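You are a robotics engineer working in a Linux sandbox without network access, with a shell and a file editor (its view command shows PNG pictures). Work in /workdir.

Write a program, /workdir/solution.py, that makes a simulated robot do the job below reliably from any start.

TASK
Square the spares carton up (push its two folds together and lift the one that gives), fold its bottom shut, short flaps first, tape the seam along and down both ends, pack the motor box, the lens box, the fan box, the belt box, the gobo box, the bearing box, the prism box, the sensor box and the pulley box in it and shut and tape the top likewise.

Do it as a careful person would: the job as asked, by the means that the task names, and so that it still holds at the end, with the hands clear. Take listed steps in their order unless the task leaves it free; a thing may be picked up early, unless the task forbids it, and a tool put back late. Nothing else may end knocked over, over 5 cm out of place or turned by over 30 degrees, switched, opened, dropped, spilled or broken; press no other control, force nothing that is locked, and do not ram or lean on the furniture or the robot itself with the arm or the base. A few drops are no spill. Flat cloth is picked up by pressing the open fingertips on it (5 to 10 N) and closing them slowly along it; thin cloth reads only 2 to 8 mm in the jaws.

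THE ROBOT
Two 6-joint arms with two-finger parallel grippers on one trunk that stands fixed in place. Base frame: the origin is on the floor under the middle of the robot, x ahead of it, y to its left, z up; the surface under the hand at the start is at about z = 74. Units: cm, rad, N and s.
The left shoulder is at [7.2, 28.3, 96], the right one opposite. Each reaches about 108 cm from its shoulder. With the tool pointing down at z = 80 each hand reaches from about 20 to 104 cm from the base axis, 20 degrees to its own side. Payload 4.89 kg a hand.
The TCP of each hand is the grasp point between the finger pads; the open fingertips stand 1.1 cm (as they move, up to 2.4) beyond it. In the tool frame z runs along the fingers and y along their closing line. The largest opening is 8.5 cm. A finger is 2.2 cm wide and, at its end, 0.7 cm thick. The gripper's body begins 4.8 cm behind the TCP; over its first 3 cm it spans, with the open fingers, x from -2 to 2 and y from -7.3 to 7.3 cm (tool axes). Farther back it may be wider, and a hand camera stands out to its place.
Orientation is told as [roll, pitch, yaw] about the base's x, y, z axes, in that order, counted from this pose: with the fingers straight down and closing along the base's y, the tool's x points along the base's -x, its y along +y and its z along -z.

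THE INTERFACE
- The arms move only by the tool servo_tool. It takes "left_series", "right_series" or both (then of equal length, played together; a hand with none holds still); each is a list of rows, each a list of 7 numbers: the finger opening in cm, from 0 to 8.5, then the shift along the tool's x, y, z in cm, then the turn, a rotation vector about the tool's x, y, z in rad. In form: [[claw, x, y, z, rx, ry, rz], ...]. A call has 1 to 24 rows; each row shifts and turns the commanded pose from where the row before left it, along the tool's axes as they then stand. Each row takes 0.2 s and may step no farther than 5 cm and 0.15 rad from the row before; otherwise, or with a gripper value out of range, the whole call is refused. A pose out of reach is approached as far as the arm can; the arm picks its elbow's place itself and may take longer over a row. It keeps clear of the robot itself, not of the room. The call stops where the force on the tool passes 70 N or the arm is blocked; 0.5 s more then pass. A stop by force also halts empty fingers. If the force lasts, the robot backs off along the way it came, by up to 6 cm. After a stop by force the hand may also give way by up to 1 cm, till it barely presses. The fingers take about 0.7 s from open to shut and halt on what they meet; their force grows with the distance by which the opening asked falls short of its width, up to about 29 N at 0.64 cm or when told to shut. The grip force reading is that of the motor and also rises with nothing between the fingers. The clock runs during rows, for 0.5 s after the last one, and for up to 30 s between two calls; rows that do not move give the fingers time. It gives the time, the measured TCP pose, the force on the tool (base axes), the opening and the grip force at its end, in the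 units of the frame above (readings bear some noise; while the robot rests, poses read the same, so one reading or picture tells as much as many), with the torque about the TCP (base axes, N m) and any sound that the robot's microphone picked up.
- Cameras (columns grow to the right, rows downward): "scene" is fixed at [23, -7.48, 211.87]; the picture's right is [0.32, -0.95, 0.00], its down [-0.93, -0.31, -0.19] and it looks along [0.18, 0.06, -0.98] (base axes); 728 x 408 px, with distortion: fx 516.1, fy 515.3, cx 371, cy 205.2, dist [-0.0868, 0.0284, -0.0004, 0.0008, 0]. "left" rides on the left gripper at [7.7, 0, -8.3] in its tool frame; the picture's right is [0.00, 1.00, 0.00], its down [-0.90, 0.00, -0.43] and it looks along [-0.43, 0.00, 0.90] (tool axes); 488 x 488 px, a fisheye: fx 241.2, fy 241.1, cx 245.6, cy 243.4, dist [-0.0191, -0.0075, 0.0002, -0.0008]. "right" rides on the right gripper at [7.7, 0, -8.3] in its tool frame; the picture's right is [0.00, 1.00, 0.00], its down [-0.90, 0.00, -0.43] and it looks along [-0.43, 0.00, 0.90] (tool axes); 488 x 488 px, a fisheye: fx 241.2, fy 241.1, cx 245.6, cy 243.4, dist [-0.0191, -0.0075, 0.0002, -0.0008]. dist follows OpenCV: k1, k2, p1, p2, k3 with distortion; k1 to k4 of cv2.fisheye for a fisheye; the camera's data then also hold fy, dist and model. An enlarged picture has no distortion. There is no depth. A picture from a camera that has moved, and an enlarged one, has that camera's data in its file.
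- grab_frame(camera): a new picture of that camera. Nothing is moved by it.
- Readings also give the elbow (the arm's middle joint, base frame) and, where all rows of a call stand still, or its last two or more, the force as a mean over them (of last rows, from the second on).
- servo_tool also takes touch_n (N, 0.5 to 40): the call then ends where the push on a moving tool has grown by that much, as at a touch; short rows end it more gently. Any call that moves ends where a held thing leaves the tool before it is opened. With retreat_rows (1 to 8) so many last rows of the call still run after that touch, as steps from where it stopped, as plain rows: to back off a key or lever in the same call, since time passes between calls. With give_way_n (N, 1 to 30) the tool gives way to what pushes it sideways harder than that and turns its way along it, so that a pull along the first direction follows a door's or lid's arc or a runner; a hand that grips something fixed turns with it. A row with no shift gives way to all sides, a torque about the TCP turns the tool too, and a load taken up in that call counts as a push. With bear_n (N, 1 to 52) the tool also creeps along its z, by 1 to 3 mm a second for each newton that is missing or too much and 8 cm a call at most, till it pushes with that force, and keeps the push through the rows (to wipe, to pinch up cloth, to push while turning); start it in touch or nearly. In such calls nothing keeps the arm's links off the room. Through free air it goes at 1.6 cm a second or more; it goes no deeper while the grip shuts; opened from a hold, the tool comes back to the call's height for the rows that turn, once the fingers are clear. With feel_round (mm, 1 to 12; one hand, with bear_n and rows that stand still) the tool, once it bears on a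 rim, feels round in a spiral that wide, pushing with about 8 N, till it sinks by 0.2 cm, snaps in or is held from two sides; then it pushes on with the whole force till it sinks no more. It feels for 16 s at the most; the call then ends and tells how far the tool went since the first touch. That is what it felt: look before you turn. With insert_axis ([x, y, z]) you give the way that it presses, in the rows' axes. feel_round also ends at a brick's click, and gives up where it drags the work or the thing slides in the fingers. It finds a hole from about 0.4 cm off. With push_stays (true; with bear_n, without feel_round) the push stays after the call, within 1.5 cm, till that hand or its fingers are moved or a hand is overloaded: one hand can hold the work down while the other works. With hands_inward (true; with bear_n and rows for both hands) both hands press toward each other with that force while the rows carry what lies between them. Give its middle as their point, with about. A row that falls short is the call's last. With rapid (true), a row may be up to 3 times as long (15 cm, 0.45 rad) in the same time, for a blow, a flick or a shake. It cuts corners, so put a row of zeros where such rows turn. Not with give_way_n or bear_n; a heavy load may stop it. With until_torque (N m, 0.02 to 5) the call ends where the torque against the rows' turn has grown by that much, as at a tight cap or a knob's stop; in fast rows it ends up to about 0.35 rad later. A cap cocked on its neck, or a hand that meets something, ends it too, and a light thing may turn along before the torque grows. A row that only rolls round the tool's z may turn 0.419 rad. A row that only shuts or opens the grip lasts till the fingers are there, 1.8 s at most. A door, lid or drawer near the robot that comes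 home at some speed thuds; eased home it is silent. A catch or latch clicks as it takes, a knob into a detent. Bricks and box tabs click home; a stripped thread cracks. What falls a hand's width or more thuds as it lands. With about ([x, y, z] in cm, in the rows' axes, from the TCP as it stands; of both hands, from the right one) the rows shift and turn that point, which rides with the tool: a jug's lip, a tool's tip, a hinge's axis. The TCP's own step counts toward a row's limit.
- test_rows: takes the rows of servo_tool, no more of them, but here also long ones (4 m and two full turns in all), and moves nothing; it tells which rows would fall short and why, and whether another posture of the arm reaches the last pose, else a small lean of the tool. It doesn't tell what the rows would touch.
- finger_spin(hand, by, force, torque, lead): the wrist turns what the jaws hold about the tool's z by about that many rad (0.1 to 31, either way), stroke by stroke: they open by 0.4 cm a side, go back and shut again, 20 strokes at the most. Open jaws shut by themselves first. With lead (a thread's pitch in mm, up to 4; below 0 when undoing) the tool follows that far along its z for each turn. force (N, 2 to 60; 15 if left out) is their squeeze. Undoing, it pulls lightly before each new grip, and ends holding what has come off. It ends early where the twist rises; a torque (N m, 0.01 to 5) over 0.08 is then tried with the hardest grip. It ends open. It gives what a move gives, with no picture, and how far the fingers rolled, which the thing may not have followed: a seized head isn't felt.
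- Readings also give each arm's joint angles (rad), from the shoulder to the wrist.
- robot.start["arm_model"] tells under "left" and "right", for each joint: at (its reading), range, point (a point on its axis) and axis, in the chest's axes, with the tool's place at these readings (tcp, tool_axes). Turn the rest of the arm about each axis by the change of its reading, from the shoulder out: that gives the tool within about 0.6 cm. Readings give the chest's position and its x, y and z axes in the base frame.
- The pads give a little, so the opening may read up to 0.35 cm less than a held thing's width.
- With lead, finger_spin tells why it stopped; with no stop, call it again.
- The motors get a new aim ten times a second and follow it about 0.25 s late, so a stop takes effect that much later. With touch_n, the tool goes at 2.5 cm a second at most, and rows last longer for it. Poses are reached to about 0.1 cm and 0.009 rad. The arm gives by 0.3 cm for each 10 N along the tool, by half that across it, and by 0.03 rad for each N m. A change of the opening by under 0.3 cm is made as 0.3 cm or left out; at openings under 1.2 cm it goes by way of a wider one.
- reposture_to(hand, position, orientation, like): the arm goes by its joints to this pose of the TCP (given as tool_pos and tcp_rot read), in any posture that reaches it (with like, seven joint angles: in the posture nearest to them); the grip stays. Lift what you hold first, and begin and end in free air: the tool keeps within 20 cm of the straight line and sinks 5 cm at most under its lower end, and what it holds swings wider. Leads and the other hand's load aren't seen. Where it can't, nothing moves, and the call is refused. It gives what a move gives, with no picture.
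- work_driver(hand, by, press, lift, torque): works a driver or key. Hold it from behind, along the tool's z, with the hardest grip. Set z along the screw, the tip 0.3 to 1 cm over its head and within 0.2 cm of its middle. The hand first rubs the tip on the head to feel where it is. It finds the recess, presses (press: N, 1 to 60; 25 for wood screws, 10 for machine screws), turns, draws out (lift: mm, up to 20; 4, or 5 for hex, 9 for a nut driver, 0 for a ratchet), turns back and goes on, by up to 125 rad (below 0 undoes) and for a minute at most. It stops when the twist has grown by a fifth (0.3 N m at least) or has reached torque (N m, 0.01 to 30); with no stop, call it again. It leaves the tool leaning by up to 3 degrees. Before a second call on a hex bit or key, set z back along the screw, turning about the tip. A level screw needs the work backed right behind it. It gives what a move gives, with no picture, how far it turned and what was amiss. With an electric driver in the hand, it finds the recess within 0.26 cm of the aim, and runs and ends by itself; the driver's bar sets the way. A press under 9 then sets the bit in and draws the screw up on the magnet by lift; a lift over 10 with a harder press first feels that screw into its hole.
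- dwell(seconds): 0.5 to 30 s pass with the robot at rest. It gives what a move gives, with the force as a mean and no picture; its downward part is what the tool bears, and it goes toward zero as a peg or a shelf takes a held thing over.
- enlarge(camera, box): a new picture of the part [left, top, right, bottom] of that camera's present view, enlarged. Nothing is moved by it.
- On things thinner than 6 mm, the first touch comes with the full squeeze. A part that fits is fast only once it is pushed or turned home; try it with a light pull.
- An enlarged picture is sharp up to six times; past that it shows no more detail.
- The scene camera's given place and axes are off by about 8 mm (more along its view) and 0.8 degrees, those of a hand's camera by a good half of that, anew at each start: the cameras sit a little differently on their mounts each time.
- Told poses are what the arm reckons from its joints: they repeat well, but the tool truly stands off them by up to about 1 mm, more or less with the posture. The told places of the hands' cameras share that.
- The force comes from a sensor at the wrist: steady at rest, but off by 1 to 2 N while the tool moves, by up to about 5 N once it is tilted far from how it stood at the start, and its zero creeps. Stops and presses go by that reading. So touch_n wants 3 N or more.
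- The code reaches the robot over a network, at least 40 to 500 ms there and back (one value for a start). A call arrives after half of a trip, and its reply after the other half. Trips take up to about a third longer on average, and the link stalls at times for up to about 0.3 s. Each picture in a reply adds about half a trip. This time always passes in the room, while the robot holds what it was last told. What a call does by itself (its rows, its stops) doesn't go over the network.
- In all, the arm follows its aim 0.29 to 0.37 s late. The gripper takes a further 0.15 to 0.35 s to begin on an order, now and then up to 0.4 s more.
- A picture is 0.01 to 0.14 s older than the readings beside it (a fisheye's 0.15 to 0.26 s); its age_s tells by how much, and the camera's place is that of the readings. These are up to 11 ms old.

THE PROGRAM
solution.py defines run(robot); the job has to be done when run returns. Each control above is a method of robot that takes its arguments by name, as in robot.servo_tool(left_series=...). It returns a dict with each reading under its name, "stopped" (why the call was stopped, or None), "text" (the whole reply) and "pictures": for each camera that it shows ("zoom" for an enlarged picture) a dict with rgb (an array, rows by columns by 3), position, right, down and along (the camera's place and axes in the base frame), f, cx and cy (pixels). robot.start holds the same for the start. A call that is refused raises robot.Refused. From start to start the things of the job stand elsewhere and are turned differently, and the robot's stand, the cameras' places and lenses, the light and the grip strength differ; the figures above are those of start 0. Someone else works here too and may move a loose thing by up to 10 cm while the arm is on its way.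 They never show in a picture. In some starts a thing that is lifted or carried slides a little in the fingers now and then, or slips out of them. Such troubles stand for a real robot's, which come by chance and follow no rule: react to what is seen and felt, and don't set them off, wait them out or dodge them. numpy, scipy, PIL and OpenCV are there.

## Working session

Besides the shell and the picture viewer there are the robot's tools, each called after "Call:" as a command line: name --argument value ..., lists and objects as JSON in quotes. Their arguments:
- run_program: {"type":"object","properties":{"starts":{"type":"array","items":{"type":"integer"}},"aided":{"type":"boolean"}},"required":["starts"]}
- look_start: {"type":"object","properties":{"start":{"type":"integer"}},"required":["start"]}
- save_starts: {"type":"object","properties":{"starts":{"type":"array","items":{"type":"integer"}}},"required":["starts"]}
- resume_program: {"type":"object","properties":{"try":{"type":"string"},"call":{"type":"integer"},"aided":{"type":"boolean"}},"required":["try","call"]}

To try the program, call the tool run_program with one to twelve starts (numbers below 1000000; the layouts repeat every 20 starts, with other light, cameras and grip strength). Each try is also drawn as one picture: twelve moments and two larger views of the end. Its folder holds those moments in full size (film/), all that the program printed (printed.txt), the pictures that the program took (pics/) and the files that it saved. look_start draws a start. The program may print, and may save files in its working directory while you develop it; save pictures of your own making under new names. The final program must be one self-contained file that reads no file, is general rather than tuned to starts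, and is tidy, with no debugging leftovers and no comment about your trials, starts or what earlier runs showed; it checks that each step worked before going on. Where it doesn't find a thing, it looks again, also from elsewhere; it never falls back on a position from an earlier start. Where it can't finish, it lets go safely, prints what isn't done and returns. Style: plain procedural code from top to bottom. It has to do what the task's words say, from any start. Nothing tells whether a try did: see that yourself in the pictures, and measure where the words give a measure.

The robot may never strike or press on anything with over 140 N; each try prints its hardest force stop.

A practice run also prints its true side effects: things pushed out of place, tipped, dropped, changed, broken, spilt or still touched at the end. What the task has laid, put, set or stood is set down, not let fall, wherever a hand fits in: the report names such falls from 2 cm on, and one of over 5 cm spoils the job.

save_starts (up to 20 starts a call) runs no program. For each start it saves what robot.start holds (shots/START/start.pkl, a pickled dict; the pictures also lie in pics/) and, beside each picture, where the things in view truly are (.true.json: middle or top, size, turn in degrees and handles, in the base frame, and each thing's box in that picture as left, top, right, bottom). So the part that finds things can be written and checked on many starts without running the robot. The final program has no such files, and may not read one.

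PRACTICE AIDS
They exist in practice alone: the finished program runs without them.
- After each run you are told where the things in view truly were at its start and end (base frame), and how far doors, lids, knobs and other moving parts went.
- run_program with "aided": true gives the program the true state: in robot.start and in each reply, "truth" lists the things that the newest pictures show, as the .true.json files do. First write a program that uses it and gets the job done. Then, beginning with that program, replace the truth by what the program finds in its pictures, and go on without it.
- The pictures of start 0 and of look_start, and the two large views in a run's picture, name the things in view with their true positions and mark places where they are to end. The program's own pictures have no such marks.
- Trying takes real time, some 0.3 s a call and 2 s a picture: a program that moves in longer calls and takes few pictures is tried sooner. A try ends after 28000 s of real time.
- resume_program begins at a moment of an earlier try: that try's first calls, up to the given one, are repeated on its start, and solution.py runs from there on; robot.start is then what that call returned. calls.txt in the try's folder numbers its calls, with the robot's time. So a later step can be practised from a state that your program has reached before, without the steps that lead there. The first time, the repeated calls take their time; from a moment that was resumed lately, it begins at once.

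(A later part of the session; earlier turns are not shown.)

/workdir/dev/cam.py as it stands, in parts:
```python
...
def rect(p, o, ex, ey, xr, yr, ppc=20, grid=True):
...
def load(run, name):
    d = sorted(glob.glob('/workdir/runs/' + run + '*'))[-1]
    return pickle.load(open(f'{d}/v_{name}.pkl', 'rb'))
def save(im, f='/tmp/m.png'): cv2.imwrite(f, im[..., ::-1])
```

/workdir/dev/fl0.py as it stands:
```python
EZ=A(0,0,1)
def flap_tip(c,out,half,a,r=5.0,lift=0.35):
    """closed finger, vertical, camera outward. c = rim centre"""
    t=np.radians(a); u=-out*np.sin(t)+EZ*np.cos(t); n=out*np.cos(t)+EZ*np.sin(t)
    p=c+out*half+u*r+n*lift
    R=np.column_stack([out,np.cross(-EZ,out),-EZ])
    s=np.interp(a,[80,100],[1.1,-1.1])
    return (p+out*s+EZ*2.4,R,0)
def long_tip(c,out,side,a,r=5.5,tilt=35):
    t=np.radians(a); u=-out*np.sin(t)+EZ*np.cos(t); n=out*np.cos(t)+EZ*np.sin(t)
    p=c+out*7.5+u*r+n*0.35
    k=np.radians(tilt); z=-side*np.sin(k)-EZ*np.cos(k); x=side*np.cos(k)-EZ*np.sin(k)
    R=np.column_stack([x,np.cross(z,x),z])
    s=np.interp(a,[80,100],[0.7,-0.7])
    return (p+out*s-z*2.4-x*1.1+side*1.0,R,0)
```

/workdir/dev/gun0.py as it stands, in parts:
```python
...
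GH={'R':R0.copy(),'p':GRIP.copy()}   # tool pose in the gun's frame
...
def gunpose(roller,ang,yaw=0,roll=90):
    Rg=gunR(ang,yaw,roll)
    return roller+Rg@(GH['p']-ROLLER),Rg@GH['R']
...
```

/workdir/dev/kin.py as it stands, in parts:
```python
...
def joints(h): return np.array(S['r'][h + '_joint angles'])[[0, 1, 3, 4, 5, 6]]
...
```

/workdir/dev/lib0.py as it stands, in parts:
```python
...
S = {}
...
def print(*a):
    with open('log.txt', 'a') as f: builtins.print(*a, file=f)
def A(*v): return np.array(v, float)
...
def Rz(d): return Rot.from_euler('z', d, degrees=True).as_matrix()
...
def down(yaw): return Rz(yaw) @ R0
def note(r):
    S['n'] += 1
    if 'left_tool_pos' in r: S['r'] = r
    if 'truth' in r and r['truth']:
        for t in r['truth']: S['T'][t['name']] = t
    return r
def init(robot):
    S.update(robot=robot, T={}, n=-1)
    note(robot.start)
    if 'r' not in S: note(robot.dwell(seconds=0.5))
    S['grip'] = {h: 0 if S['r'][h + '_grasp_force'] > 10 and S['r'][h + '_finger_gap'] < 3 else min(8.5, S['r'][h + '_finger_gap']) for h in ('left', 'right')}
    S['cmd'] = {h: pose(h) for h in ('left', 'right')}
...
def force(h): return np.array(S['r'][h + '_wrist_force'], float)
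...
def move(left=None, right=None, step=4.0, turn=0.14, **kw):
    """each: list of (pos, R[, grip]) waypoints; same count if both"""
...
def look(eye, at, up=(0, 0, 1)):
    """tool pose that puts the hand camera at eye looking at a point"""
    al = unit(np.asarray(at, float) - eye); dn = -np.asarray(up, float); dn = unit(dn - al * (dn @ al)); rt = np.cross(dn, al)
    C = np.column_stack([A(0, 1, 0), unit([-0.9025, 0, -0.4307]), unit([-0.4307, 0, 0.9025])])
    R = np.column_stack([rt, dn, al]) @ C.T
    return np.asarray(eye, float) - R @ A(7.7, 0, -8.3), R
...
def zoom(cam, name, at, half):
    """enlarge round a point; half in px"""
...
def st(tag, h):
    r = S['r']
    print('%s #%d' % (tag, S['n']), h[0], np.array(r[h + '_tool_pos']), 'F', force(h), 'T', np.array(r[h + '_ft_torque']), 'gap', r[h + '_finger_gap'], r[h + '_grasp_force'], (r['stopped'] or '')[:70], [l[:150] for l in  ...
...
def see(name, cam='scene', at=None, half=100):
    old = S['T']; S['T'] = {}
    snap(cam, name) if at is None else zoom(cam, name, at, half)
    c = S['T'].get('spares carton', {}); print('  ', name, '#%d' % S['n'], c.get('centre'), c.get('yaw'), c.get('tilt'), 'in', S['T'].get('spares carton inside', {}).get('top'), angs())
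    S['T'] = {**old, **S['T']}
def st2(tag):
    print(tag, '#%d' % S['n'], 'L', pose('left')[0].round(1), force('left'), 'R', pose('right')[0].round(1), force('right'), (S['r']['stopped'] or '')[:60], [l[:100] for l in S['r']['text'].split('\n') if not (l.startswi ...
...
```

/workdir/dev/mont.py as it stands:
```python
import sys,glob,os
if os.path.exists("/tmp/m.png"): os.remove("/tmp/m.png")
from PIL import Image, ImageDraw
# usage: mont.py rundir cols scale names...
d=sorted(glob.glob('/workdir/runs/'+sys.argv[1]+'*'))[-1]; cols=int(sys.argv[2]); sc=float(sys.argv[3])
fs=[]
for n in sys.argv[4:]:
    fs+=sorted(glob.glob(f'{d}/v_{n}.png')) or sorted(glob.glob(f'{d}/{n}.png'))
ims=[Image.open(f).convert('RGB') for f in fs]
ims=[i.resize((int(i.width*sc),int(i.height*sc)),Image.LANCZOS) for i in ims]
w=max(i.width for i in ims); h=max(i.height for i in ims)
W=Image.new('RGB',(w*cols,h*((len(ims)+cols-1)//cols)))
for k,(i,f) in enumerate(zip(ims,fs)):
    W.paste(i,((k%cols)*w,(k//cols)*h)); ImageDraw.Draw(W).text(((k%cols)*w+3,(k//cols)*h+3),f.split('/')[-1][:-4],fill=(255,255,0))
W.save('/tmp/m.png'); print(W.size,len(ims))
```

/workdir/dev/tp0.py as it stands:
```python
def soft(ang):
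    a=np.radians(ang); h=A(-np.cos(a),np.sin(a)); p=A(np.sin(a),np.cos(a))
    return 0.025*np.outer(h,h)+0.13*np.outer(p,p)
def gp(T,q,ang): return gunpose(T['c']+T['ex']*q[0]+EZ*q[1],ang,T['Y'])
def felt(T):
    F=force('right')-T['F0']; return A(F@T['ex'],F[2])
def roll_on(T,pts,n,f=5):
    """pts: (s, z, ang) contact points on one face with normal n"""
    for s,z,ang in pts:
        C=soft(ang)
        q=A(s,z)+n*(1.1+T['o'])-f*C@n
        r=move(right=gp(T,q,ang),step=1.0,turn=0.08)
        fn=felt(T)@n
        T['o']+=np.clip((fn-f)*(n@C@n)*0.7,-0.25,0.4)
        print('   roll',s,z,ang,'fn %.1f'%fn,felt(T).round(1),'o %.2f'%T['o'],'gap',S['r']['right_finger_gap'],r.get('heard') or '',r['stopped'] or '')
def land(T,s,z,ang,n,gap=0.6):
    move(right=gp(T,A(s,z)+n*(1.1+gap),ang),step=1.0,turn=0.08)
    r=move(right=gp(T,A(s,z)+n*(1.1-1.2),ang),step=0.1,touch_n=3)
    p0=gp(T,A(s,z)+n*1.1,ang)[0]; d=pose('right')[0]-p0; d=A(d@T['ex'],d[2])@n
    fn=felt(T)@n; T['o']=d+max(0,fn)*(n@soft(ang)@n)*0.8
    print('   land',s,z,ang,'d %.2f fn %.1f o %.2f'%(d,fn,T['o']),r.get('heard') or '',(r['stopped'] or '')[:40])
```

```bash
cd /workdir/dev; cat off.py cam.py e9.py e4.py e5.py e6.py; cat ../runs/034_start0/log.txt; tail -52 ../runs/034_start0/calls.txt | cut -c1-110; ls ../runs/034_start0 ../runs/034_start0/film
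```

```text
exec(open('/workdir/dev/lib0.py').read()); exec(open('/workdir/dev/kin.py').read())
import pickle; del print
st=pickle.load(open('/workdir/shots/19/start.pkl','rb'))
K=arm_setup(st['arm_model'],np.array(st['chest position']))
def track(h,ways,q=None,verbose=True):
    k=K[h]; q=k['at'] if q is None else q
    cur=fk(k,q)[:2]
    for w in ways:
        n=nsteps(cur,w,2,0.07); worst=0; okall=True; low=999
        for i in range(n):
            p,R=interp(cur,w,(i+1)/n); q2,ok=ik(k,p,R,q); worst=max(worst,np.abs(q2-q).max()); q=q2
            okall&=ok and (q>=k['rng'][:,0]).all() and (q<=k['rng'][:,1]).all()
            low=min(low,fk(k,q)[2][3:,2].min())
        cur=w[:2]; pts=fk(k,q)[2]
        if verbose: print(h[0],w[0].round(0),'q',q,'ok' if okall else 'BAD','jump %.2f'%worst,'w1',pts[3].round(0),'w2',pts[4].round(0),'w3',pts[5].round(0),'low %.0f'%low)
    return q
exec(open('/workdir/dev/gun0.py').read())
def caps(h,q,gun=False):
    k=K[h]; p,R,pts,ax=fk(k,q); n=unit(pts[1]-pts[0])
    el_in=pts[2]+n*13.7
    C=[(pts[0]-A(0,0,15),pts[0]+A(0,0,2),6.3,'base'),(pts[0],pts[1]+n*2,6.0,'sh'),(pts[1],el_in,5.5,'up'),(el_in+n*2,pts[2],6,'el'),(pts[2],pts[3],4.4,'fore'),(pts[3]-n*2,pts[4],4.3,'w1'),
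       (pts[4]-ax[4]*np.sign(ax[4]@(p-pts[4]))*2,p-R[:,2]*24.2,4.3,'w2'),(p-R[:,2]*26,p-R[:,2]*8,4.3,'w3'),(p-R[:,2]*7+R[:,1]*4,p-R[:,2]*7-R[:,1]*4,3,'kn'),(p+R[:,2]*1,p-R[:,2]*6,2,'fing'),(p+R@A(7.7,0,-9.5),p+R@A(5,0,-12),2.3,'cam')]
    if gun:
        Rg=R@R0.T; o=p-Rg@GRIP
        C+=[(o+Rg@A(-14.5,-1.6,0),o+Rg@A(-2,-1.6,0),1.8,'handle'),(o+Rg@A(4,.85,0),o+Rg@A(4,.85,0.01),5.9,'roll'),(o+Rg@A(8,-2,0),o+Rg@A(13,-4,0),3,'nose')]
    return C
def segd(a,b,c,d):
    u=b-a;v=d-c;w=a-c;A_=u@u;B=u@v;C_=v@v;D=u@w;E=v@w;den=A_*C_-B*B
    s=np.clip((B*E-C_*D)/den,0,1) if den>1e-9 else 0
    t=np.clip((B*s+E)/max(C_,1e-9),0,1); s=np.clip((B*t-D)/max(A_,1e-9),0,1)
    return np.linalg.norm(a+u*s-c-v*t)
def clear(C1,C2): return min((segd(a,b,c,d)-r-s,n+'-'+m) for a,b,r,n in C1 for c,d,s,m in C2)
def selfclear(C): return min(clear(C[:3],C[5:]),clear(C[4:5],C[8:]))
def margin(h,q):
    m=np.minimum(q-K[h]['rng'][:,0],K[h]['rng'][:,1]-q); return m.min().round(2),int(m.argmin())+1
import numpy as np, cv2, pickle, glob
def project(p, X):
    X = np.asarray(X, float); d = X - p['position']
    x, y, z = d @ p['right'], d @ p['down'], d @ p['along']
    fy = p.get('fy', p['f']); m = p.get('model')
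    if m == 'fisheye':
        r = np.hypot(x, y) + 1e-9; t = np.arctan2(r, z); k = p['dist']; t2 = t * t
        s = t * (1 + t2 * (k[0] + t2 * (k[1] + t2 * (k[2] + t2 * k[3])))) / r
        u, v = x * s, y * s
    else:
        z = np.maximum(z, 1e-3); u, v = x / z, y / z
        if m == 'radial':
            k = p['dist']; r2 = np.minimum(u * u + v * v, 1.5); s = 1 + r2 * (k[0] + r2 * (k[1] + r2 * k[4]))
            u, v = u * s + 2 * k[2] * u * v + k[3] * (r2 + 2 * u * u), v * s + k[2] * (r2 + 2 * v * v) + 2 * k[3] * u * v
    return np.stack([p['cx'] + p['f'] * u, p['cy'] + fy * v], -1)
def ray(p, uv):
    uv = np.asarray(uv, float); fy = p.get('fy', p['f']); m = p.get('model')
    u, v = (uv[..., 0] - p['cx']) / p['f'], (uv[..., 1] - p['cy']) / fy
    if m == 'fisheye':
        r = np.hypot(u, v) + 1e-9; t = r.copy(); k = p['dist']
        for _ in range(8):
            t2 = t * t; t = r / (1 + t2 * (k[0] + t2 * (k[1] + t2 * (k[2] + t2 * k[3]))))
        x, y, z = u / r * np.sin(t), v / r * np.sin(t), np.cos(t)
    else:
        x, y = u, v
        if m == 'radial':
            k = p['dist']
            for _ in range(10):
                r2 = x * x + y * y; s = 1 + r2 * (k[0] + r2 * (k[1] + r2 * k[4]))
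                x, y = (u - 2 * k[2] * x * y - k[3] * (r2 + 2 * x * x)) / s, (v - k[2] * (r2 + 2 * y * y) - 2 * k[3] * x * y) / s
        z = np.ones_like(x)
    d = x[..., None] * p['right'] + y[..., None] * p['down'] + z[..., None] * p['along']
    return d / np.linalg.norm(d, axis=-1, keepdims=True)
def onz(p, uv, z):
    d = ray(p, uv); return p['position'] + d * ((z - p['position'][2]) / d[..., 2])[..., None]
def rect(p, o, ex, ey, xr, yr, ppc=20, grid=True):
    xs = np.arange(xr[0], xr[1], 1 / ppc); ys = np.arange(yr[1], yr[0], -1 / ppc)
    X = np.asarray(o, float) + xs[None, :, None] * np.asarray(ex, float) + ys[:, None, None] * np.asarray(ey, float)
    uv = project(p, X).astype(np.float32)
    im = cv2.remap(np.ascontiguousarray(p['rgb']), uv[..., 0], uv[..., 1], cv2.INTER_CUBIC)
    if grid:
        ov = im.copy()
        for x in range(int(np.ceil(xr[0])), int(xr[1]) + 1):
            c = int(round((x - xr[0]) * ppc)); cv2.line(ov, (c, 0), (c, im.shape[0]), (255, 255, 255) if x % 5 else (255, 255, 0), 1)
        for y in range(int(np.ceil(yr[0])), int(yr[1]) + 1):
            c = int(round((yr[1] - y) * ppc)); cv2.line(ov, (0, c), (im.shape[1], c), (255, 255, 255) if y % 5 else (255, 255, 0), 1)
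        im = cv2.addWeighted(im, 0.75, ov, 0.25, 0)
        for x in range(int(np.ceil(xr[0])), int(xr[1]) + 1):
            if x % 5 == 0: cv2.putText(im, str(x), (int((x - xr[0]) * ppc), 12), 0, 0.45, (255, 255, 0), 1)
        for y in range(int(np.ceil(yr[0])), int(yr[1]) + 1):
            if y % 5 == 0: cv2.putText(im, str(y), (0, int((yr[1] - y) * ppc)), 0, 0.45, (255, 255, 0), 1)
    return im
def load(run, name):
    d = sorted(glob.glob('/workdir/runs/' + run + '*'))[-1]
    return pickle.load(open(f'{d}/v_{name}.pkl', 'rb'))
def save(im, f='/tmp/m.png'): cv2.imwrite(f, im[..., ::-1])
def run(robot):
    init(robot)
    c=A(49.9,-15.8,91.5); Y=-54; ex=Rz(Y)@A(1,0,0); ey=np.cross(EZ,ex)
    GH['p']=A(-4.56,-1.67,-0.08)
    def G(s,z,ang): return gunpose(c+ex*s+EZ*z,ang,Y)
    def rep(tag):
        st(tag,'right')
    move(right=[G(-15,3,25),G(-8,3,25)]); rep('over')
    move(right=G(-8,0.3,25),step=0.5); rep('on')
    move(right=G(-11.3,0.3,25),step=0.5); rep('edge')
    for a in (30,60,90):
        r=0.3+0.3*a/90; t=np.radians(a)
        move(right=G(-11.0-r*np.sin(t),r*np.cos(t),25),step=0.5); rep('c%d'%a)
    for z in (-1,-3,-5,-6.5):
        move(right=G(-11.6,z,25),step=0.5); rep('z%d'%z)
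    for a in (35,40,45,50,55,60):
        move(right=G(-11.8,-6.5,a),turn=0.04); rep('a%d'%a)
    move(right=G(-14,-6.5,50),step=0.5); rep('off'); move(right=[G(-18,-5,50),G(-18,4,60),gunpose(A(35,-30,96),70,-65)]); rep('off2')
    move(left=(S['cmd']['left'][0]+EZ*10,S['cmd']['left'][1]))
    move(left=look(c+ex*25+EZ*10+ey*6,c+ex*11-EZ*4,-ex)); st('l','left'); zoom('left','l0',c+ex*11-EZ*4,110)
    move(left=[(c+EZ*15,down(Y)),look(c-ex*25+EZ*6+ey*6,c-ex*11-EZ*4,-ex)]); st('l','left'); zoom('left','l1',c-ex*11-EZ*4,110)
    see('top','scene',c,80)
def run(robot):
    init(robot)
    see('a')
    t=S['T']['spares carton']; ex=Rz(t['yaw'])@A(1,0,0); ez=A(0,0,1); ey=np.cross(ez,ex)
    H=np.array(t['centre'])+ex*11+ez*0.17
    pl,RL=S['cmd']['left']; pr,RR=S['cmd']['right']
    R90=down(t['yaw']+180)
    def at(a):
        r=np.radians(a); TR=Rax(ey,-np.interp(a,[20,60,90,110],[0,15,20,20]))
        d=ex*np.cos(r)+ez*np.sin(r); n=ex*np.sin(r)-ez*np.cos(r)
        # tip's inner edge on the wall's outer face
        TR=Rax(ey,np.interp(a,[70,105,160],[25,0,0]))
        return (H+d*13.8+n*0.35+TR@(ex*1.1+ez*2.4),TR@R90)
    move(right=[at(105),at(110)],step=0.5,turn=0.06); st2('110'); see('c110')
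    move(left=[(pl+A(0,5,3),RL),(pl+A(0,15,12),RL)])
    cur=110
    for top in (135,145,150,160):
        move(right=[at(a) for a in range(cur+5,top+1,5)],step=0.8); st2('top'); see('t%d'%top)
        move(right=[at(a) for a in range(top-5,top-66,-5)],step=0.8); st2('rel'); see('r%d'%top)
        cur=top-65
        t=S['T']['spares carton']; H=np.array(t['centre'])+ex*11+ez*0.17
def run(robot):
    init(robot)
    c=A(47.6,-3.3,91.15); ex=Rz(-89)@A(1,0,0)
    def both(angles,r=5,**kw): 
        move(left=[flap_tip(c,-ex,11,a,r) for a in angles],right=[flap_tip(c,ex,11,a,r) for a in angles],step=1.5,**kw); st2('a%d'%angles[-1])
    up=[60,75,90,105,120,135,145]
    both(up+[155]); see('s155'); note(robot.dwell(seconds=10)); st2('held'); both(up[::-1]); see('r'); note(robot.dwell(seconds=20)); see('r')
    both(up+[155,160]); see('s160'); both([165]); see('s165'); both([170]); see('s170'); both([175]); see('s175')
    both([165,155]+up[::-1]); see('r175'); note(robot.dwell(seconds=20)); see('r')
def run(robot):
    init(robot)
    move(left=(S['cmd']['left'][0]-EZ*0.6,S['cmd']['left'][1])); st2('press'); see('h')
    S['T'].setdefault('red tape gun',dict(centre=[49.9,-46.8,76.9],yaw=5,tilt=0,handles=[[40.6,-49.2,76.9]]))
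    ro=take_gun()
    move(right=gunpose(ro+EZ*6,90)); st2('lifted'); see('g0')
    print(S['r']['right_joint angles'])
    move(right=[gunpose(A(55,-45,86),90,-30),gunpose(A(52,-35,86),90,-60),gunpose(A(48,-22,87),90,-86)],turn=0.1); st2('there'); see('g1'); gun_true()
    print(S['r']['right_joint angles'])
    snap('right','r1'); snap('left','l1')
   joints [-0.55  0.18  2.1   0.72 -0.4   0.35] True [-0.54  0.18  2.1   0.71 -0.4   0.34] []
   land 11.35 -6 110 d 0.11 fn -0.1 o 0.11  stopped in row 9 (right hand): the force
   roll 11.35 -5 110 fn 3.9 [ 3.9 -1.4] o 0.06 gap 2.24  
   roll 11.35 -3.5 110 fn 3.6 [ 3.6 -1.3] o -0.01 gap 2.24 rip 
   roll 11.35 -2 110 fn 4.5 [ 4.5 -1.3] o -0.01 gap 2.24  
   roll 11.35 -0.5 110 fn 4.2 [ 4.2 -1.5] o -0.04 gap 2.24 rip 
   roll 11.35 0.6 110 fn 1.2 [ 1.2 -0.2] o -0.29 gap 2.24  
   land 10.6 0 70 d 0.33 fn 2.3 o 0.40 rip stopped in row 8 (right hand): the force
   roll 10 0 70 fn 6.4 [1.  6.4] o 0.43 gap 2.2  
   roll 9 0 70 fn 4.6 [0.8 4.6] o 0.42 gap 2.2  
   roll 8 0 70 fn 6.0 [1. 6.] o 0.45 gap 2.2 rip 
   roll 6 0 55 fn 4.5 [0.5 4.5] o 0.43 gap 2.2 rip 
   roll 4 0 40 fn 4.2 [0.6 4.2] o 0.38 gap 2.2 rip 
   roll 1 0 30 fn 5.8 [-0.1  5.8] o 0.44 gap 2.2 rip 
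   roll -2 0 30 fn 4.5 [0.3 4.5] o 0.40 gap 2.2 rip 
   roll -5 0 30 fn 4.6 [0.9 4.6] o 0.37 gap 2.2 rip 
   roll -8 0 30 fn 4.6 [-0.1  4.6] o 0.34 gap 2.2 rip 
   roll -10 0 30 fn 5.2 [0.9 5.2] o 0.36 gap 2.2 rip 
hold #26 L [ 52.9 -19.8  93.1] [-1.   2.   9.2] R [ 35.4   4.4 104.7] [ 0.3 -3.9 -0.6]  
   roll -11 0 30 fn 4.5 [0.6 4.5] o 0.32 gap 2.2  
   roll -11.8 0 30 fn -0.2 [ 0.1 -0.2] o 0.07 gap 2.2  
   land -11.35 -1.0 30 d -0.11 fn 2.3 o -0.02 rip stopped in row 11 (right hand): the forc
   roll -11.35 -1.5 30 fn 6.7 [-6.7  5.6] o 0.01 gap 2.2  
   roll -11.35 -2.5 30 fn 10.0 [-10.   11.9] o 0.15 gap 2.2  
   roll -11.35 -3.5 30 fn 12.9 [-12.9  15.4] o 0.40 gap 2.28  
   roll -11.35 -5 30 fn 12.0 [-12.   13.6] o 0.61 gap 2.52  
   roll -11.35 -6.5 30 fn 0.5 [-0.5 -0.2] o 0.42 gap 2.24  
   roll -11.35 -6.5 38 fn 0.8 [-0.8 -0.7] o 0.27 gap 2.24  
   roll -11.35 -6.5 44 fn 0.4 [-0.4 -0.9] o 0.08 gap 2.24  
   roll -11.35 -6.5 48 fn 0.6 [-0.6 -0.7] o -0.12 gap 2.24  
   roll -11.35 -6.5 52 fn 0.7 [-0.7 -0.8] o -0.32 gap 2.24  
   roll -11.35 -6.5 56 fn 0.6 [-0.6 -0.1] o -0.56 gap 2.24  
   roll -11.35 -6.5 60 fn 5.9 [-5.9  2.8] o -0.42 gap 2.24  
off #43 r [ 36.18   3.22 101.47] F [ 0.3 -3.7 -5.3] T [0.26 0.03 0.45] gap 2.24 28.7  
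off2 #44 r [ 31.51 -17.48 114.24] F [-0.2 -3.  -5.3] T [0.2  0.01 0.33] gap 2.2 28.2  ['heard: snap']
l #46 l [44.67  0.98 96.1 ] F [1.9 3.4 5.1] T [ 0.63 -0.08 -0.27] gap 7.24 0.0  
   top #49 None None None in None 
104 208.5 s servo_tool
105 210.9 s servo_tool
106 210.9 s grab_frame
107 212.6 s servo_tool
108 214.6 s reposture_to
109 215.7 s dwell
110 216.8 s servo_tool
111 219.2 s servo_tool
112 221.0 s servo_tool
113 222.2 s servo_tool
114 223.3 s servo_tool
115 224.5 s servo_tool
116 225.6 s servo_tool
117 229.2 s servo_tool
118 230.3 s servo_tool
119 232.6 s servo_tool
120 233.5 s servo_tool
121 234.6 s servo_tool
122 235.8 s servo_tool
123 238.0 s servo_tool
124 240.3 s servo_tool
125 242.4 s servo_tool
126 244.4 s servo_tool
127 245.9 s servo_tool
128 247.4 s servo_tool
129 249.0 s servo_tool
130 250.3 s servo_tool
131 252.7 s servo_tool
132 254.4 s servo_tool
133 255.6 s servo_tool
134 256.5 s servo_tool
135 257.9 s servo_tool
136 259.1 s servo_tool
137 261.8 s servo_tool
138 262.8 s servo_tool
139 263.9 s servo_tool
140 265.1 s servo_tool
141 266.2 s servo_tool
142 267.3 s servo_tool
143 268.7 s servo_tool
144 270.0 s servo_tool
145 271.1 s servo_tool
146 272.3 s servo_tool
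147 273.4 s servo_tool
148 274.7 s servo_tool
149 277.8 s servo_tool
150 281.2 s servo_tool
151 282.5 s servo_tool
152 285.7 s servo_tool
153 285.8 s enlarge
154 286.1 s grab_frame
155 286.4 s enlarge
../runs/034_start0:
calls.txt
film
film.png
log.txt
pics
printed.txt
solution.py
v_l1.pkl
v_l1.png
v_scene0.pkl
v_scene0.png
v_top.pkl
v_top.png

../runs/034_start0/film:
00_211s.png
01_211s.png
02_211s.png
03_222s.png
04_235s.png
05_247s.png
06_247s.png
07_262s.png
08_278s.png
09_286s.png
10_286s.png
11_286s.png
```

View /workdir/start0/pics/000_scene.png

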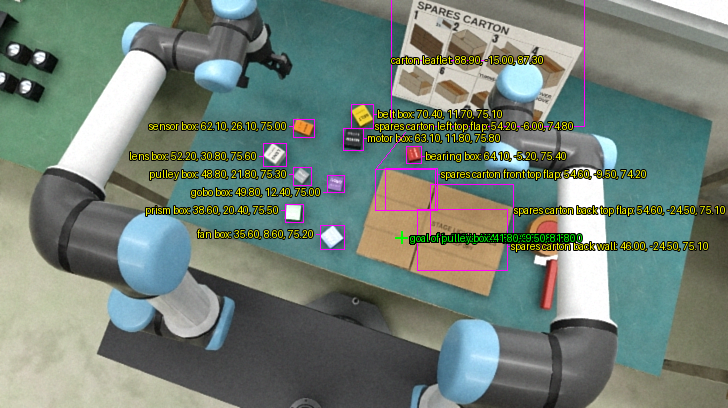

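```bash
cd /workdir/dev; cat > e10.py <<'EOF'
def run(robot):
    init(robot)
    G=S['T']['red tape gun']; c=np.array(G['centre']); Rg=Rz(G['yaw']); print(G)
    n=c+Rg@A(12.5,-3,0)
    move(right=look(n+EZ*22,n,(-1,0,0)),left=(A(60,40,100),down(0))); st('l','right'); zoom('right','g0',n,70)
    move(right=look(n+EZ*17+Rg@A(14,-3,0),n,(-1,0,0))); st('l','right'); zoom('right','g1',n,70)
    move(right=look(n+EZ*17+Rg@A(2,-12,0),n,(-1,0,0))); st('l','right'); zoom('right','g2',n,70)
EOF
./mk.sh lib0.py kin.py model0.py fl0.py gun0.py tp0.py e10.py
```

```text
(no output)
```

Call:
run_program --starts '[0]' --aided true

```text
start 0: the program crashed; ended at 0 s after 0 calls; force stops 0; side effects: none; picture: runs/035_start0/film.png
truly, at the start (base frame, cm): spares carton middle [46.0, -9.5, 74.2], turned -90.0 degrees; motor box middle [63.1, 11.8, 75.8], turned 100.0 degrees; spares carton inside top [41.8, -9.5, 81.8], turned -90.0 degrees; lens box middle [52.2, 30.8, 75.6], turned 163.0 degrees; fan box middle [35.6, 8.6, 75.2], turned 57.0 degrees; belt box middle [70.4, 11.7, 75.1], turned 138.0 degrees; gobo box middle [49.8, 12.4, 75.0], turned -85.0 degrees; bearing box middle [64.1, -5.2, 75.4], turned -148.0 degrees; prism box middle [38.6, 20.4, 75.5], turned 104.0 degrees; sensor box middle [62.1, 26.1, 75.0], turned 176.0 degrees; pulley box middle [48.8, 21.8, 75.3], turned -110.0 degrees; spares carton back top flap middle [54.6, -24.5, 75.1], turned to 0.0 degrees (shut 90.0, open 0.0); carton leaflet middle [88.9, -15.0, 87.3], turned -90.0 degrees; spares carton front top flap middle [54.6, -9.5, 74.2], turned to 0.0 degrees (shut 90.0, open 0.0); spares carton left top flap middle [54.2, -6.0, 74.8], turned to 0.0 degrees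 (shut 90.0, open 0.0); spares carton back wall middle [46.0, -24.5, 75.1], turned to 178.0 degrees (shut 90.0, open 0.0)
truly, at the end (base frame, cm): spares carton middle [46.0, -9.5, 74.2], turned -90.0 degrees; motor box middle [63.1, 11.8, 75.8], turned 100.0 degrees; spares carton inside top [41.8, -9.5, 81.8], turned -90.0 degrees; lens box middle [52.2, 30.8, 75.6], turned 163.0 degrees; fan box middle [35.6, 8.6, 75.2], turned 57.0 degrees; belt box middle [70.4, 11.7, 75.1], turned 138.0 degrees; gobo box middle [49.8, 12.4, 75.0], turned -85.0 degrees; bearing box middle [64.1, -5.2, 75.4], turned -148.0 degrees; prism box middle [38.6, 20.4, 75.5], turned 104.0 degrees; sensor box middle [62.1, 26.1, 75.0], turned 176.0 degrees; pulley box middle [48.8, 21.8, 75.3], turned -110.0 degrees; spares carton back top flap middle [54.6, -24.5, 75.1], turned to 0.0 degrees (shut 90.0, open 0.0); carton leaflet middle [88.9, -15.0, 87.3], turned -90.0 degrees; spares carton front top flap middle [54.6, -9.5, 74.2], turned to 0.0 degrees (shut 90.0, open 0.0); spares carton left top flap middle [54.2, -6.0, 74.8], turned to 0.0 degrees (shut 90.0, open 0.0); spares carton back wall middle [46.0, -24.5, 75.1], turned to 178.0 degrees (shut 90.0, open 0.0)
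truly, parts that move: spares carton back top flap turns from 90 (shut) to 0 (open) degrees: 0 at the start, 0 to 0 on the way, 0 at the end; spares carton front top flap turns from 90 (shut) to 0 (open) degrees: 0 at the start, 0 to 0 on the way, 0 at the end; spares carton left top flap turns from 90 (shut) to 0 (open) degrees: 0 at the start, 0 to 0 on the way, 0 at the end; spares carton back wall turns from 90 (shut) to 0 (open) degrees: 178 at the start, 178 to 178 on the way, 178 at the end
Traceback (most recent call last):
  File "solution.py", line 268, in run
    G=S['T']['red tape gun']; c=np.array(G['centre']); Rg=Rz(G['yaw']); print(G)
      ~~~~~~^^^^^^^^^^^^^^^^
KeyError: 'red tape gun'
```

```bash
cd /workdir/dev; cat ../runs/035*/log.txt; python3 - <<'EOF'
exec(open('cam.py').read())
from scipy.spatial.transform import Rotation as Rot
R=Rot.from_euler('z',5,degrees=True).as_matrix()
p=load('035','g0')
a=rect(p,(49.9,-46.8,79.8),R[:,0],R[:,1],(6,18),(-8,4),50)
b=cv2.resize(load('035','g1')['rgb'],(600,600)); c=cv2.resize(load('035','g2')['rgb'],(600,600))
save(np.hstack([a[:600,:600],b,c]))
EOF
```

```text
cat: '../runs/035*/log.txt': No such file or directory
Traceback (most recent call last):
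  File "<stdin>", line 4, in <module>
  File "<string>", line 55, in load
FileNotFoundError: [Errno 2] No such file or directory: '/workdir/runs/035_start0/v_g0.pkl'
```

View /tmp/m.png

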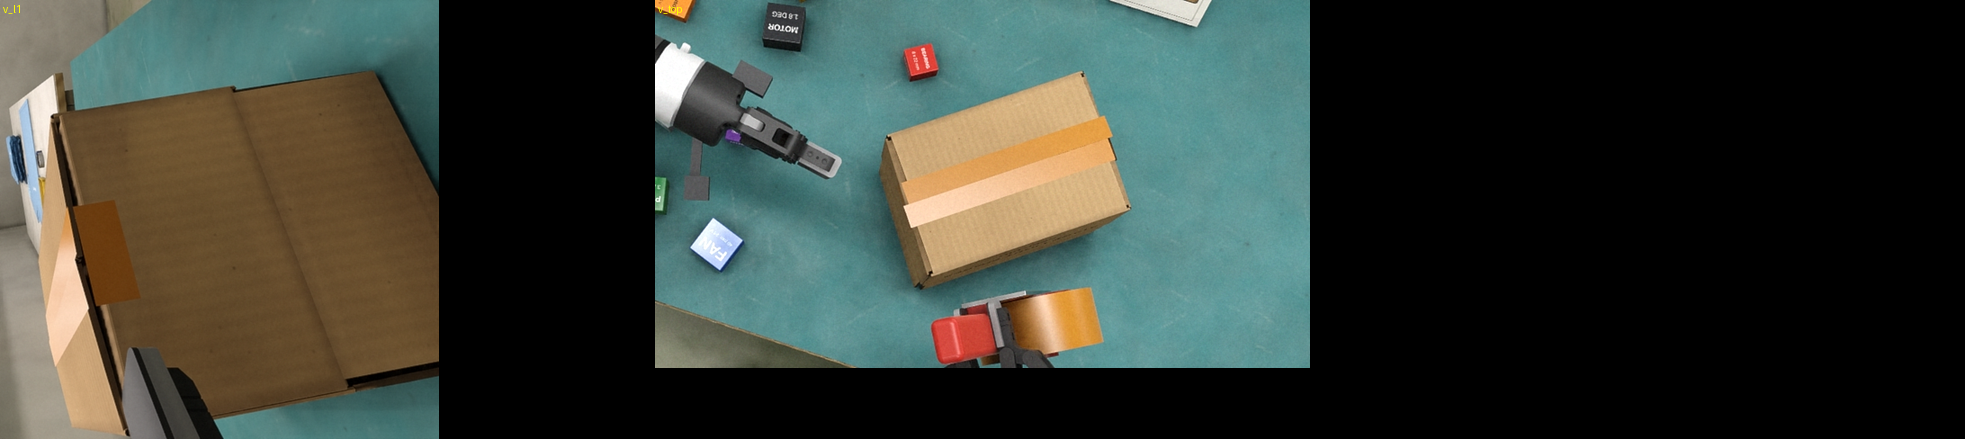

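```bash
cd /workdir/dev; sed -i "s/G=S\['T'\]\['red tape gun'\];/G=dict(centre=[49.9,-46.8,76.9],yaw=5);/" e10.py
./mk.sh lib0.py kin.py model0.py fl0.py gun0.py tp0.py e10.py
```

```text
(no output)
```

Call:
run_program --starts '[0]'

```text
start 0: the program ran to its end; ended at 7 s after 6 calls; force stops 0; side effects: none; picture: runs/036_start0/film.png
truly, at the start (base frame, cm): spares carton middle [46.0, -9.5, 74.2], turned -90.0 degrees; motor box middle [63.1, 11.8, 75.8], turned 100.0 degrees; spares carton inside top [41.8, -9.5, 81.8], turned -90.0 degrees; lens box middle [52.2, 30.8, 75.6], turned 163.0 degrees; fan box middle [35.6, 8.6, 75.2], turned 57.0 degrees; belt box middle [70.4, 11.7, 75.1], turned 138.0 degrees; gobo box middle [49.8, 12.4, 75.0], turned -85.0 degrees; bearing box middle [64.1, -5.2, 75.4], turned -148.0 degrees; prism box middle [38.6, 20.4, 75.5], turned 104.0 degrees; sensor box middle [62.1, 26.1, 75.0], turned 176.0 degrees; pulley box middle [48.8, 21.8, 75.3], turned -110.0 degrees; spares carton back top flap middle [54.6, -24.5, 75.1], turned to 0.0 degrees (shut 90.0, open 0.0); carton leaflet middle [88.9, -15.0, 87.3], turned -90.0 degrees; spares carton front top flap middle [54.6, -9.5, 74.2], turned to 0.0 degrees (shut 90.0, open 0.0); spares carton left top flap middle [54.2, -6.0, 74.8], turned to 0.0 degrees (shut 90.0, open 0.0); spares carton back wall middle [46.0, -24.5, 75.1], turned to 178.0 degrees (shut 90.0, open 0.0)
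truly, at the end (base frame, cm): spares carton middle [46.0, -9.5, 74.2], turned -90.0 degrees; motor box middle [63.1, 11.8, 75.8], turned 100.0 degrees; spares carton inside top [41.8, -9.5, 81.8], turned -90.0 degrees; lens box middle [52.2, 30.8, 75.6], turned 163.0 degrees; fan box middle [35.6, 8.6, 75.2], turned 57.0 degrees; belt box middle [70.4, 11.7, 75.1], turned 138.0 degrees; gobo box middle [49.8, 12.4, 75.0], turned -85.0 degrees; bearing box middle [64.1, -5.2, 75.4], turned -148.0 degrees; prism box middle [38.6, 20.4, 75.5], turned 104.0 degrees; sensor box middle [62.1, 26.1, 75.0], turned 176.0 degrees; pulley box middle [48.8, 21.8, 75.3], turned -110.0 degrees; red tape gun middle [49.9, -46.8, 76.9], turned 5.0 degrees; spares carton right top flap middle [54.2, -28.0, 74.4], turned to -0.0 degrees (shut 90.0, open 0.0); spares carton back top flap middle [54.6, -24.5, 75.1], turned to 0.0 degrees (shut 90.0, open 0.0); spares carton back wall middle [46.0, -24.5, 75.1], turned to 178.0 degrees (shut 90.0, open 0.0); spares carton right bottom flap middle [37.8, -28.0, 74.4], turned to -0.0 degrees (shut 90.0, open 0.0)
truly, parts that move: spares carton back top flap turns from 90 (shut) to 0 (open) degrees: 0 at the start, 0 to 0 on the way, 0 at the end; spares carton front top flap turns from 90 (shut) to 0 (open) degrees: 0 at the start, 0 to 0 on the way, 0 at the end; spares carton left top flap turns from 90 (shut) to 0 (open) degrees: 0 at the start, 0 to 0 on the way, 0 at the end; spares carton back wall turns from 90 (shut) to 0 (open) degrees: 178 at the start, 178 to 178 on the way, 178 at the end; spares carton back bottom flap turns from 90 (shut) to 0 (open) degrees: 0 at the start, 0 to 0 on the way, 0 at the end; spares carton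 right top flap turns from 90 (shut) to 0 (open) degrees: -0 at the start, -0 to -0 on the way, -0 at the end; spares carton right bottom flap turns from 90 (shut) to 0 (open) degrees: -0 at the start, -0 to -0 on the way, -0 at the end
```

```bash
cd /workdir/dev; cat ../runs/036*/log.txt; python3 - <<'EOF'
exec(open('cam.py').read())
from scipy.spatial.transform import Rotation as Rot
R=Rot.from_euler('z',5,degrees=True).as_matrix()
p=load('036','g0')
a=rect(p,(49.9,-46.8,79.8),R[:,0],R[:,1],(6,18),(-8,4),50)
b=cv2.resize(load('036','g1')['rgb'],(600,600)); c=cv2.resize(load('036','g2')['rgb'],(600,600))
save(np.hstack([a[:600,:600],b,c]))
EOF
```

```text
{'centre': [49.9, -46.8, 76.9], 'yaw': 5}
l #1 r [ 65.99 -48.75  88.15] F [0.4 0.9 0.3] T [-0.13  0.07  0.08] gap 8.53 0.0  
l #3 r [ 71.75 -49.3   83.99] F [-0.1 -0.8  0.3] T [ 0.03  0.01 -0.1 ] gap 8.53 0.0  
l #5 r [ 67.4  -54.12  84.73] F [-0.4 -0.1 -0.8] T [ 0.03  0.08 -0.02] gap 8.53 0.1  
```

View /tmp/m.png

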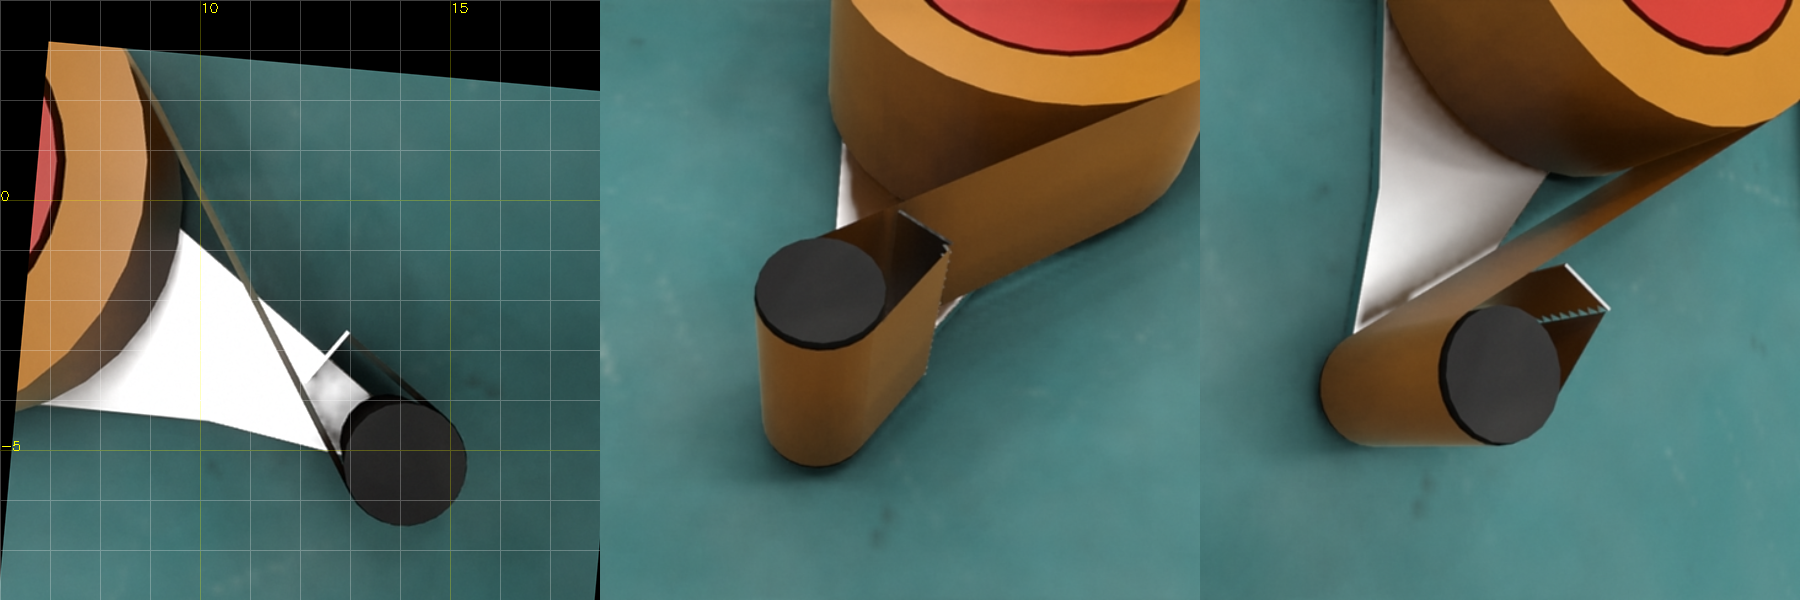

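```bash
cd /workdir/dev; cat > e11.py <<'EOF'
def run(robot):
    init(robot)
    c=A(49.9,-15.8,91.5); Y=-54; ex=Rz(Y)@A(1,0,0); ey=np.cross(EZ,ex)
    GH['p']=A(-4.65,-1.67,-0.08)
    def G(s,z,ang): return gunpose(c+ex*s+EZ*z,ang,Y)
    RL=down(Y)
    move(left=(S['cmd']['left'][0]-EZ*1.2,RL),step=0.5); st2('hold')
    move(right=[G(-13.1,0.8,30),G(-13.3,0.5,5)],step=0.6); st('a','right'); print(G(-13.3,0.5,5)[0],joints('right'))
    note(robot.dwell(seconds=0.5))
    T=dict(c=c,ex=ex,Y=Y,F0=force('right'),o=0); see('a'); 
    land(T,-11.35,-1.0,5,A(-1,0))
    roll_on(T,[(-11.35,z,5) for z in (-1.3,-1.6,-2,-2.5,-3,-3.5,-4,-4.5,-5,-5.5,-6,-6.5)],A(-1,0),5)
    st('a','right'); print(joints('right')); see('b')
    roll_on(T,[(-11.35,-6.5,a) for a in (15,25,35,44,48,52,56,60)],A(-1,0),4)
    move(right=G(-14,-6.5,50),step=0.5); st('off','right'); move(right=[G(-18,-5,50),G(-18,4,60),gunpose(A(30,-34,96),70,-65)]); st('off2','right')
    move(left=(S['cmd']['left'][0]+EZ*10,S['cmd']['left'][1]))
    move(left=look(c-ex*28+EZ*4+ey*6,c-ex*11+EZ*3,-ex)); st('l','left'); zoom('left','l1',c-ex*11-EZ*3,90)
EOF
./mk.sh lib0.py kin.py model0.py fl0.py gun0.py tp0.py e11.py
```

```text
(no output)
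```

Call:
resume_program --try "034_start0" --call 134 --aided true

```text
start 0: the program ran to its end; ended at 300 s after 32 calls; force stops 0; side effects: sp gun is still touched; picture: runs/037_start0/film.png
truly, at the start (base frame, cm): spares carton middle [46.0, -9.5, 74.2], turned -90.0 degrees; motor box middle [63.1, 11.8, 75.8], turned 100.0 degrees; spares carton inside top [41.8, -9.5, 81.8], turned -90.0 degrees; lens box middle [52.2, 30.8, 75.6], turned 163.0 degrees; fan box middle [35.6, 8.6, 75.2], turned 57.0 degrees; belt box middle [70.4, 11.7, 75.1], turned 138.0 degrees; gobo box middle [49.8, 12.4, 75.0], turned -85.0 degrees; bearing box middle [64.1, -5.2, 75.4], turned -148.0 degrees; prism box middle [38.6, 20.4, 75.5], turned 104.0 degrees; sensor box middle [62.1, 26.1, 75.0], turned 176.0 degrees; pulley box middle [48.8, 21.8, 75.3], turned -110.0 degrees; spares carton back top flap middle [54.6, -24.5, 75.1], turned to 0.0 degrees (shut 90.0, open 0.0); carton leaflet middle [88.9, -15.0, 87.3], turned -90.0 degrees; spares carton front top flap middle [54.6, -9.5, 74.2], turned to 0.0 degrees (shut 90.0, open 0.0); spares carton left top flap middle [54.2, -6.0, 74.8], turned to 0.0 degrees (shut 90.0, open 0.0); spares carton back wall middle [46.0, -24.5, 75.1], turned to 178.0 degrees (shut 90.0, open 0.0)
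truly, at the end (base frame, cm): spares carton middle [43.8, -20.5, 86.4], turned -53.0 degrees; motor box middle [63.1, 11.8, 75.8], turned 100.0 degrees; spares carton inside top [50.0, -15.9, 90.6], turned -53.0 degrees; lens box middle [52.2, 30.8, 75.6], turned 163.0 degrees; fan box middle [35.5, 10.9, 75.2], turned 71.0 degrees; belt box middle [70.4, 11.7, 75.1], turned 138.0 degrees; gobo box middle [49.8, 12.4, 75.0], turned -85.0 degrees; bearing box middle [64.1, -5.2, 75.4], turned -148.0 degrees; prism box middle [38.6, 20.4, 75.5], turned 104.0 degrees; sensor box middle [62.1, 26.1, 75.0], turned 176.0 degrees; pulley box middle [48.8, 21.8, 75.3], turned -110.0 degrees; red tape gun middle [32.8, -20.4, 111.0], turned -56.0 degrees; spares carton left bottom flap middle [45.6, -10.3, 90.8], turned to 90.1 degrees (shut 90.0, open 0.0); spares carton left wall middle [43.4, -7.2, 86.4], turned to 87.7 degrees (shut 90.0, open 0.0); spares carton back bottom flap middle [53.4, -14.0, 91.4], turned to 87.5 degrees (shut 90.0, open 0.0); spares carton front bottom flap middle [46.9, -18.2, 91.4], turned to 87.6 degrees (shut 90.0, open 0.0)
truly, parts that move: spares carton back top flap turns from 90 (shut) to 0 (open) degrees: 0 at the start, 0 to 0 on the way, 0 at the end; spares carton front top flap turns from 90 (shut) to 0 (open) degrees: 0 at the start, 0 to 0 on the way, 0 at the end; spares carton left top flap turns from 90 (shut) to 0 (open) degrees: 0 at the start, 0 to 0 on the way, 0 at the end; spares carton back wall turns from 90 (shut) to 0 (open) degrees: 178 at the start, 92.3 to 178 on the way, 92.3 at the end; spares carton left bottom flap turns from 90 (shut) to 0 (open) degrees: 90.2 at the start, 90.1 to 90.2 on the way, 90.1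 at the end; spares carton left wall turns from 90 (shut) to 0 (open) degrees: 87.9 at the start, 87.7 to 87.9 on the way, 87.7 at the end; spares carton front bottom flap turns from 90 (shut) to 0 (open) degrees: 90.3 at the start, 87 to 90.3 on the way, 87.6 at the end; spares carton back bottom flap turns from 90 (shut) to 0 (open) degrees: 90.3 at the start, 86.1 to 90.3 on the way, 87.5 at the end
```

```bash
cd /workdir/dev; cat ../runs/037*/log.txt; python3 mont.py 037 3 0.9 a b l1
```

```text
hold #1 L [ 52.9 -19.9  92.9] [-4.8  5.3 28.4] R [ 34.3   5.8 104.7] [ 0.  -3.5 -5.5]  
a #2 r [31.33  9.87 97.01] F [-0.3 -3.5 -5.6] T [0.31 0.03 0.36] gap 2.2 29.2  
[31.31  9.92 97.01] [ 1.06  0.25  2.2   0.87 -2.   -1.49]
   a #4 [43.7, -20.4, 86.4] -53.0 90 in [49.9, -15.7, 90.6] bbf=87.5 fbf=87.6 rbf=89.6 rw=87.7
   land -11.35 -1.0 5 d -0.09 fn 0.9 o -0.07  stopped in row 10 (right hand): the forc
   roll -11.35 -1.3 5 fn 2.4 [-2.4 -0.2] o -0.12 gap 2.2 rip 
   roll -11.35 -1.6 5 fn 3.9 [-3.9  0.7] o -0.14 gap 2.2  
   roll -11.35 -2 5 fn 4.1 [-4.1  0.5] o -0.15 gap 2.2  
   roll -11.35 -2.5 5 fn 4.3 [-4.3  0.7] o -0.16 gap 2.2 rip 
   roll -11.35 -3 5 fn 5.6 [-5.6  0.9] o -0.15 gap 2.2  
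   roll -11.35 -3.5 5 fn 5.0 [-5.   0.7] o -0.15 gap 2.2  
   roll -11.35 -4 5 fn 5.0 [-5.   0.5] o -0.15 gap 2.2 rip 
   roll -11.35 -4.5 5 fn 5.7 [-5.7  0.8] o -0.14 gap 2.2  
   roll -11.35 -5 5 fn 4.6 [-4.6  0.8] o -0.15 gap 2.2  
   roll -11.35 -5.5 5 fn 5.4 [-5.4  1.1] o -0.14 gap 2.2  
   roll -11.35 -6 5 fn 5.0 [-5.   0.4] o -0.14 gap 2.2  
   roll -11.35 -6.5 5 fn 4.7 [-4.7  0.5] o -0.15 gap 2.2  
a #18 r [31.94  9.06 90.16] F [-2.5  0.4 -5.2] T [0.4  0.11 0.31] gap 2.2 28.9  
[ 1.03  0.41  2.26  1.1  -1.98 -1.49]
   b #19 [43.8, -20.4, 86.4] -53.0 90 in [49.9, -15.8, 90.6] bbf=87.5 fbf=87.6 rbf=89.6 rw=87.7
   roll -11.35 -6.5 15 fn 2.1 [-2.1 -0.7] o -0.19 gap 2.2  
   roll -11.35 -6.5 25 fn 2.7 [-2.7 -1.6] o -0.23 gap 2.2  
   roll -11.35 -6.5 35 fn 3.5 [-3.5 -1.5] o -0.25 gap 2.2  
   roll -11.35 -6.5 44 fn 3.6 [-3.6 -1.3] o -0.27 gap 2.2  
   roll -11.35 -6.5 48 fn 5.1 [-5.1 -0.6] o -0.20 gap 2.24 snap 
   roll -11.35 -6.5 52 fn 7.1 [-7.1  1.9] o -0.01 gap 2.24  
   roll -11.35 -6.5 56 fn 11.9 [-11.9   5.7] o 0.39 gap 2.24  
   roll -11.35 -6.5 60 fn 12.5 [-12.5   7.5] o 0.79 gap 2.24  
off #28 r [ 36.09   3.26 101.69] F [ 0.1 -3.6 -5.8] T [ 0.32 -0.03  0.41] gap 2.24 29.1  
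off2 #29 r [ 31.13 -17.39 114.59] F [-0.3 -3.4 -6. ] T [ 0.22 -0.1   0.43] gap 2.2 28.9  
l #31 l [44.66  0.92 96.28] F [1.5 3.2 4.2] T [ 0.49 -0.06 -0.19] gap 7.24 0.0  
(1965, 439) 3
```

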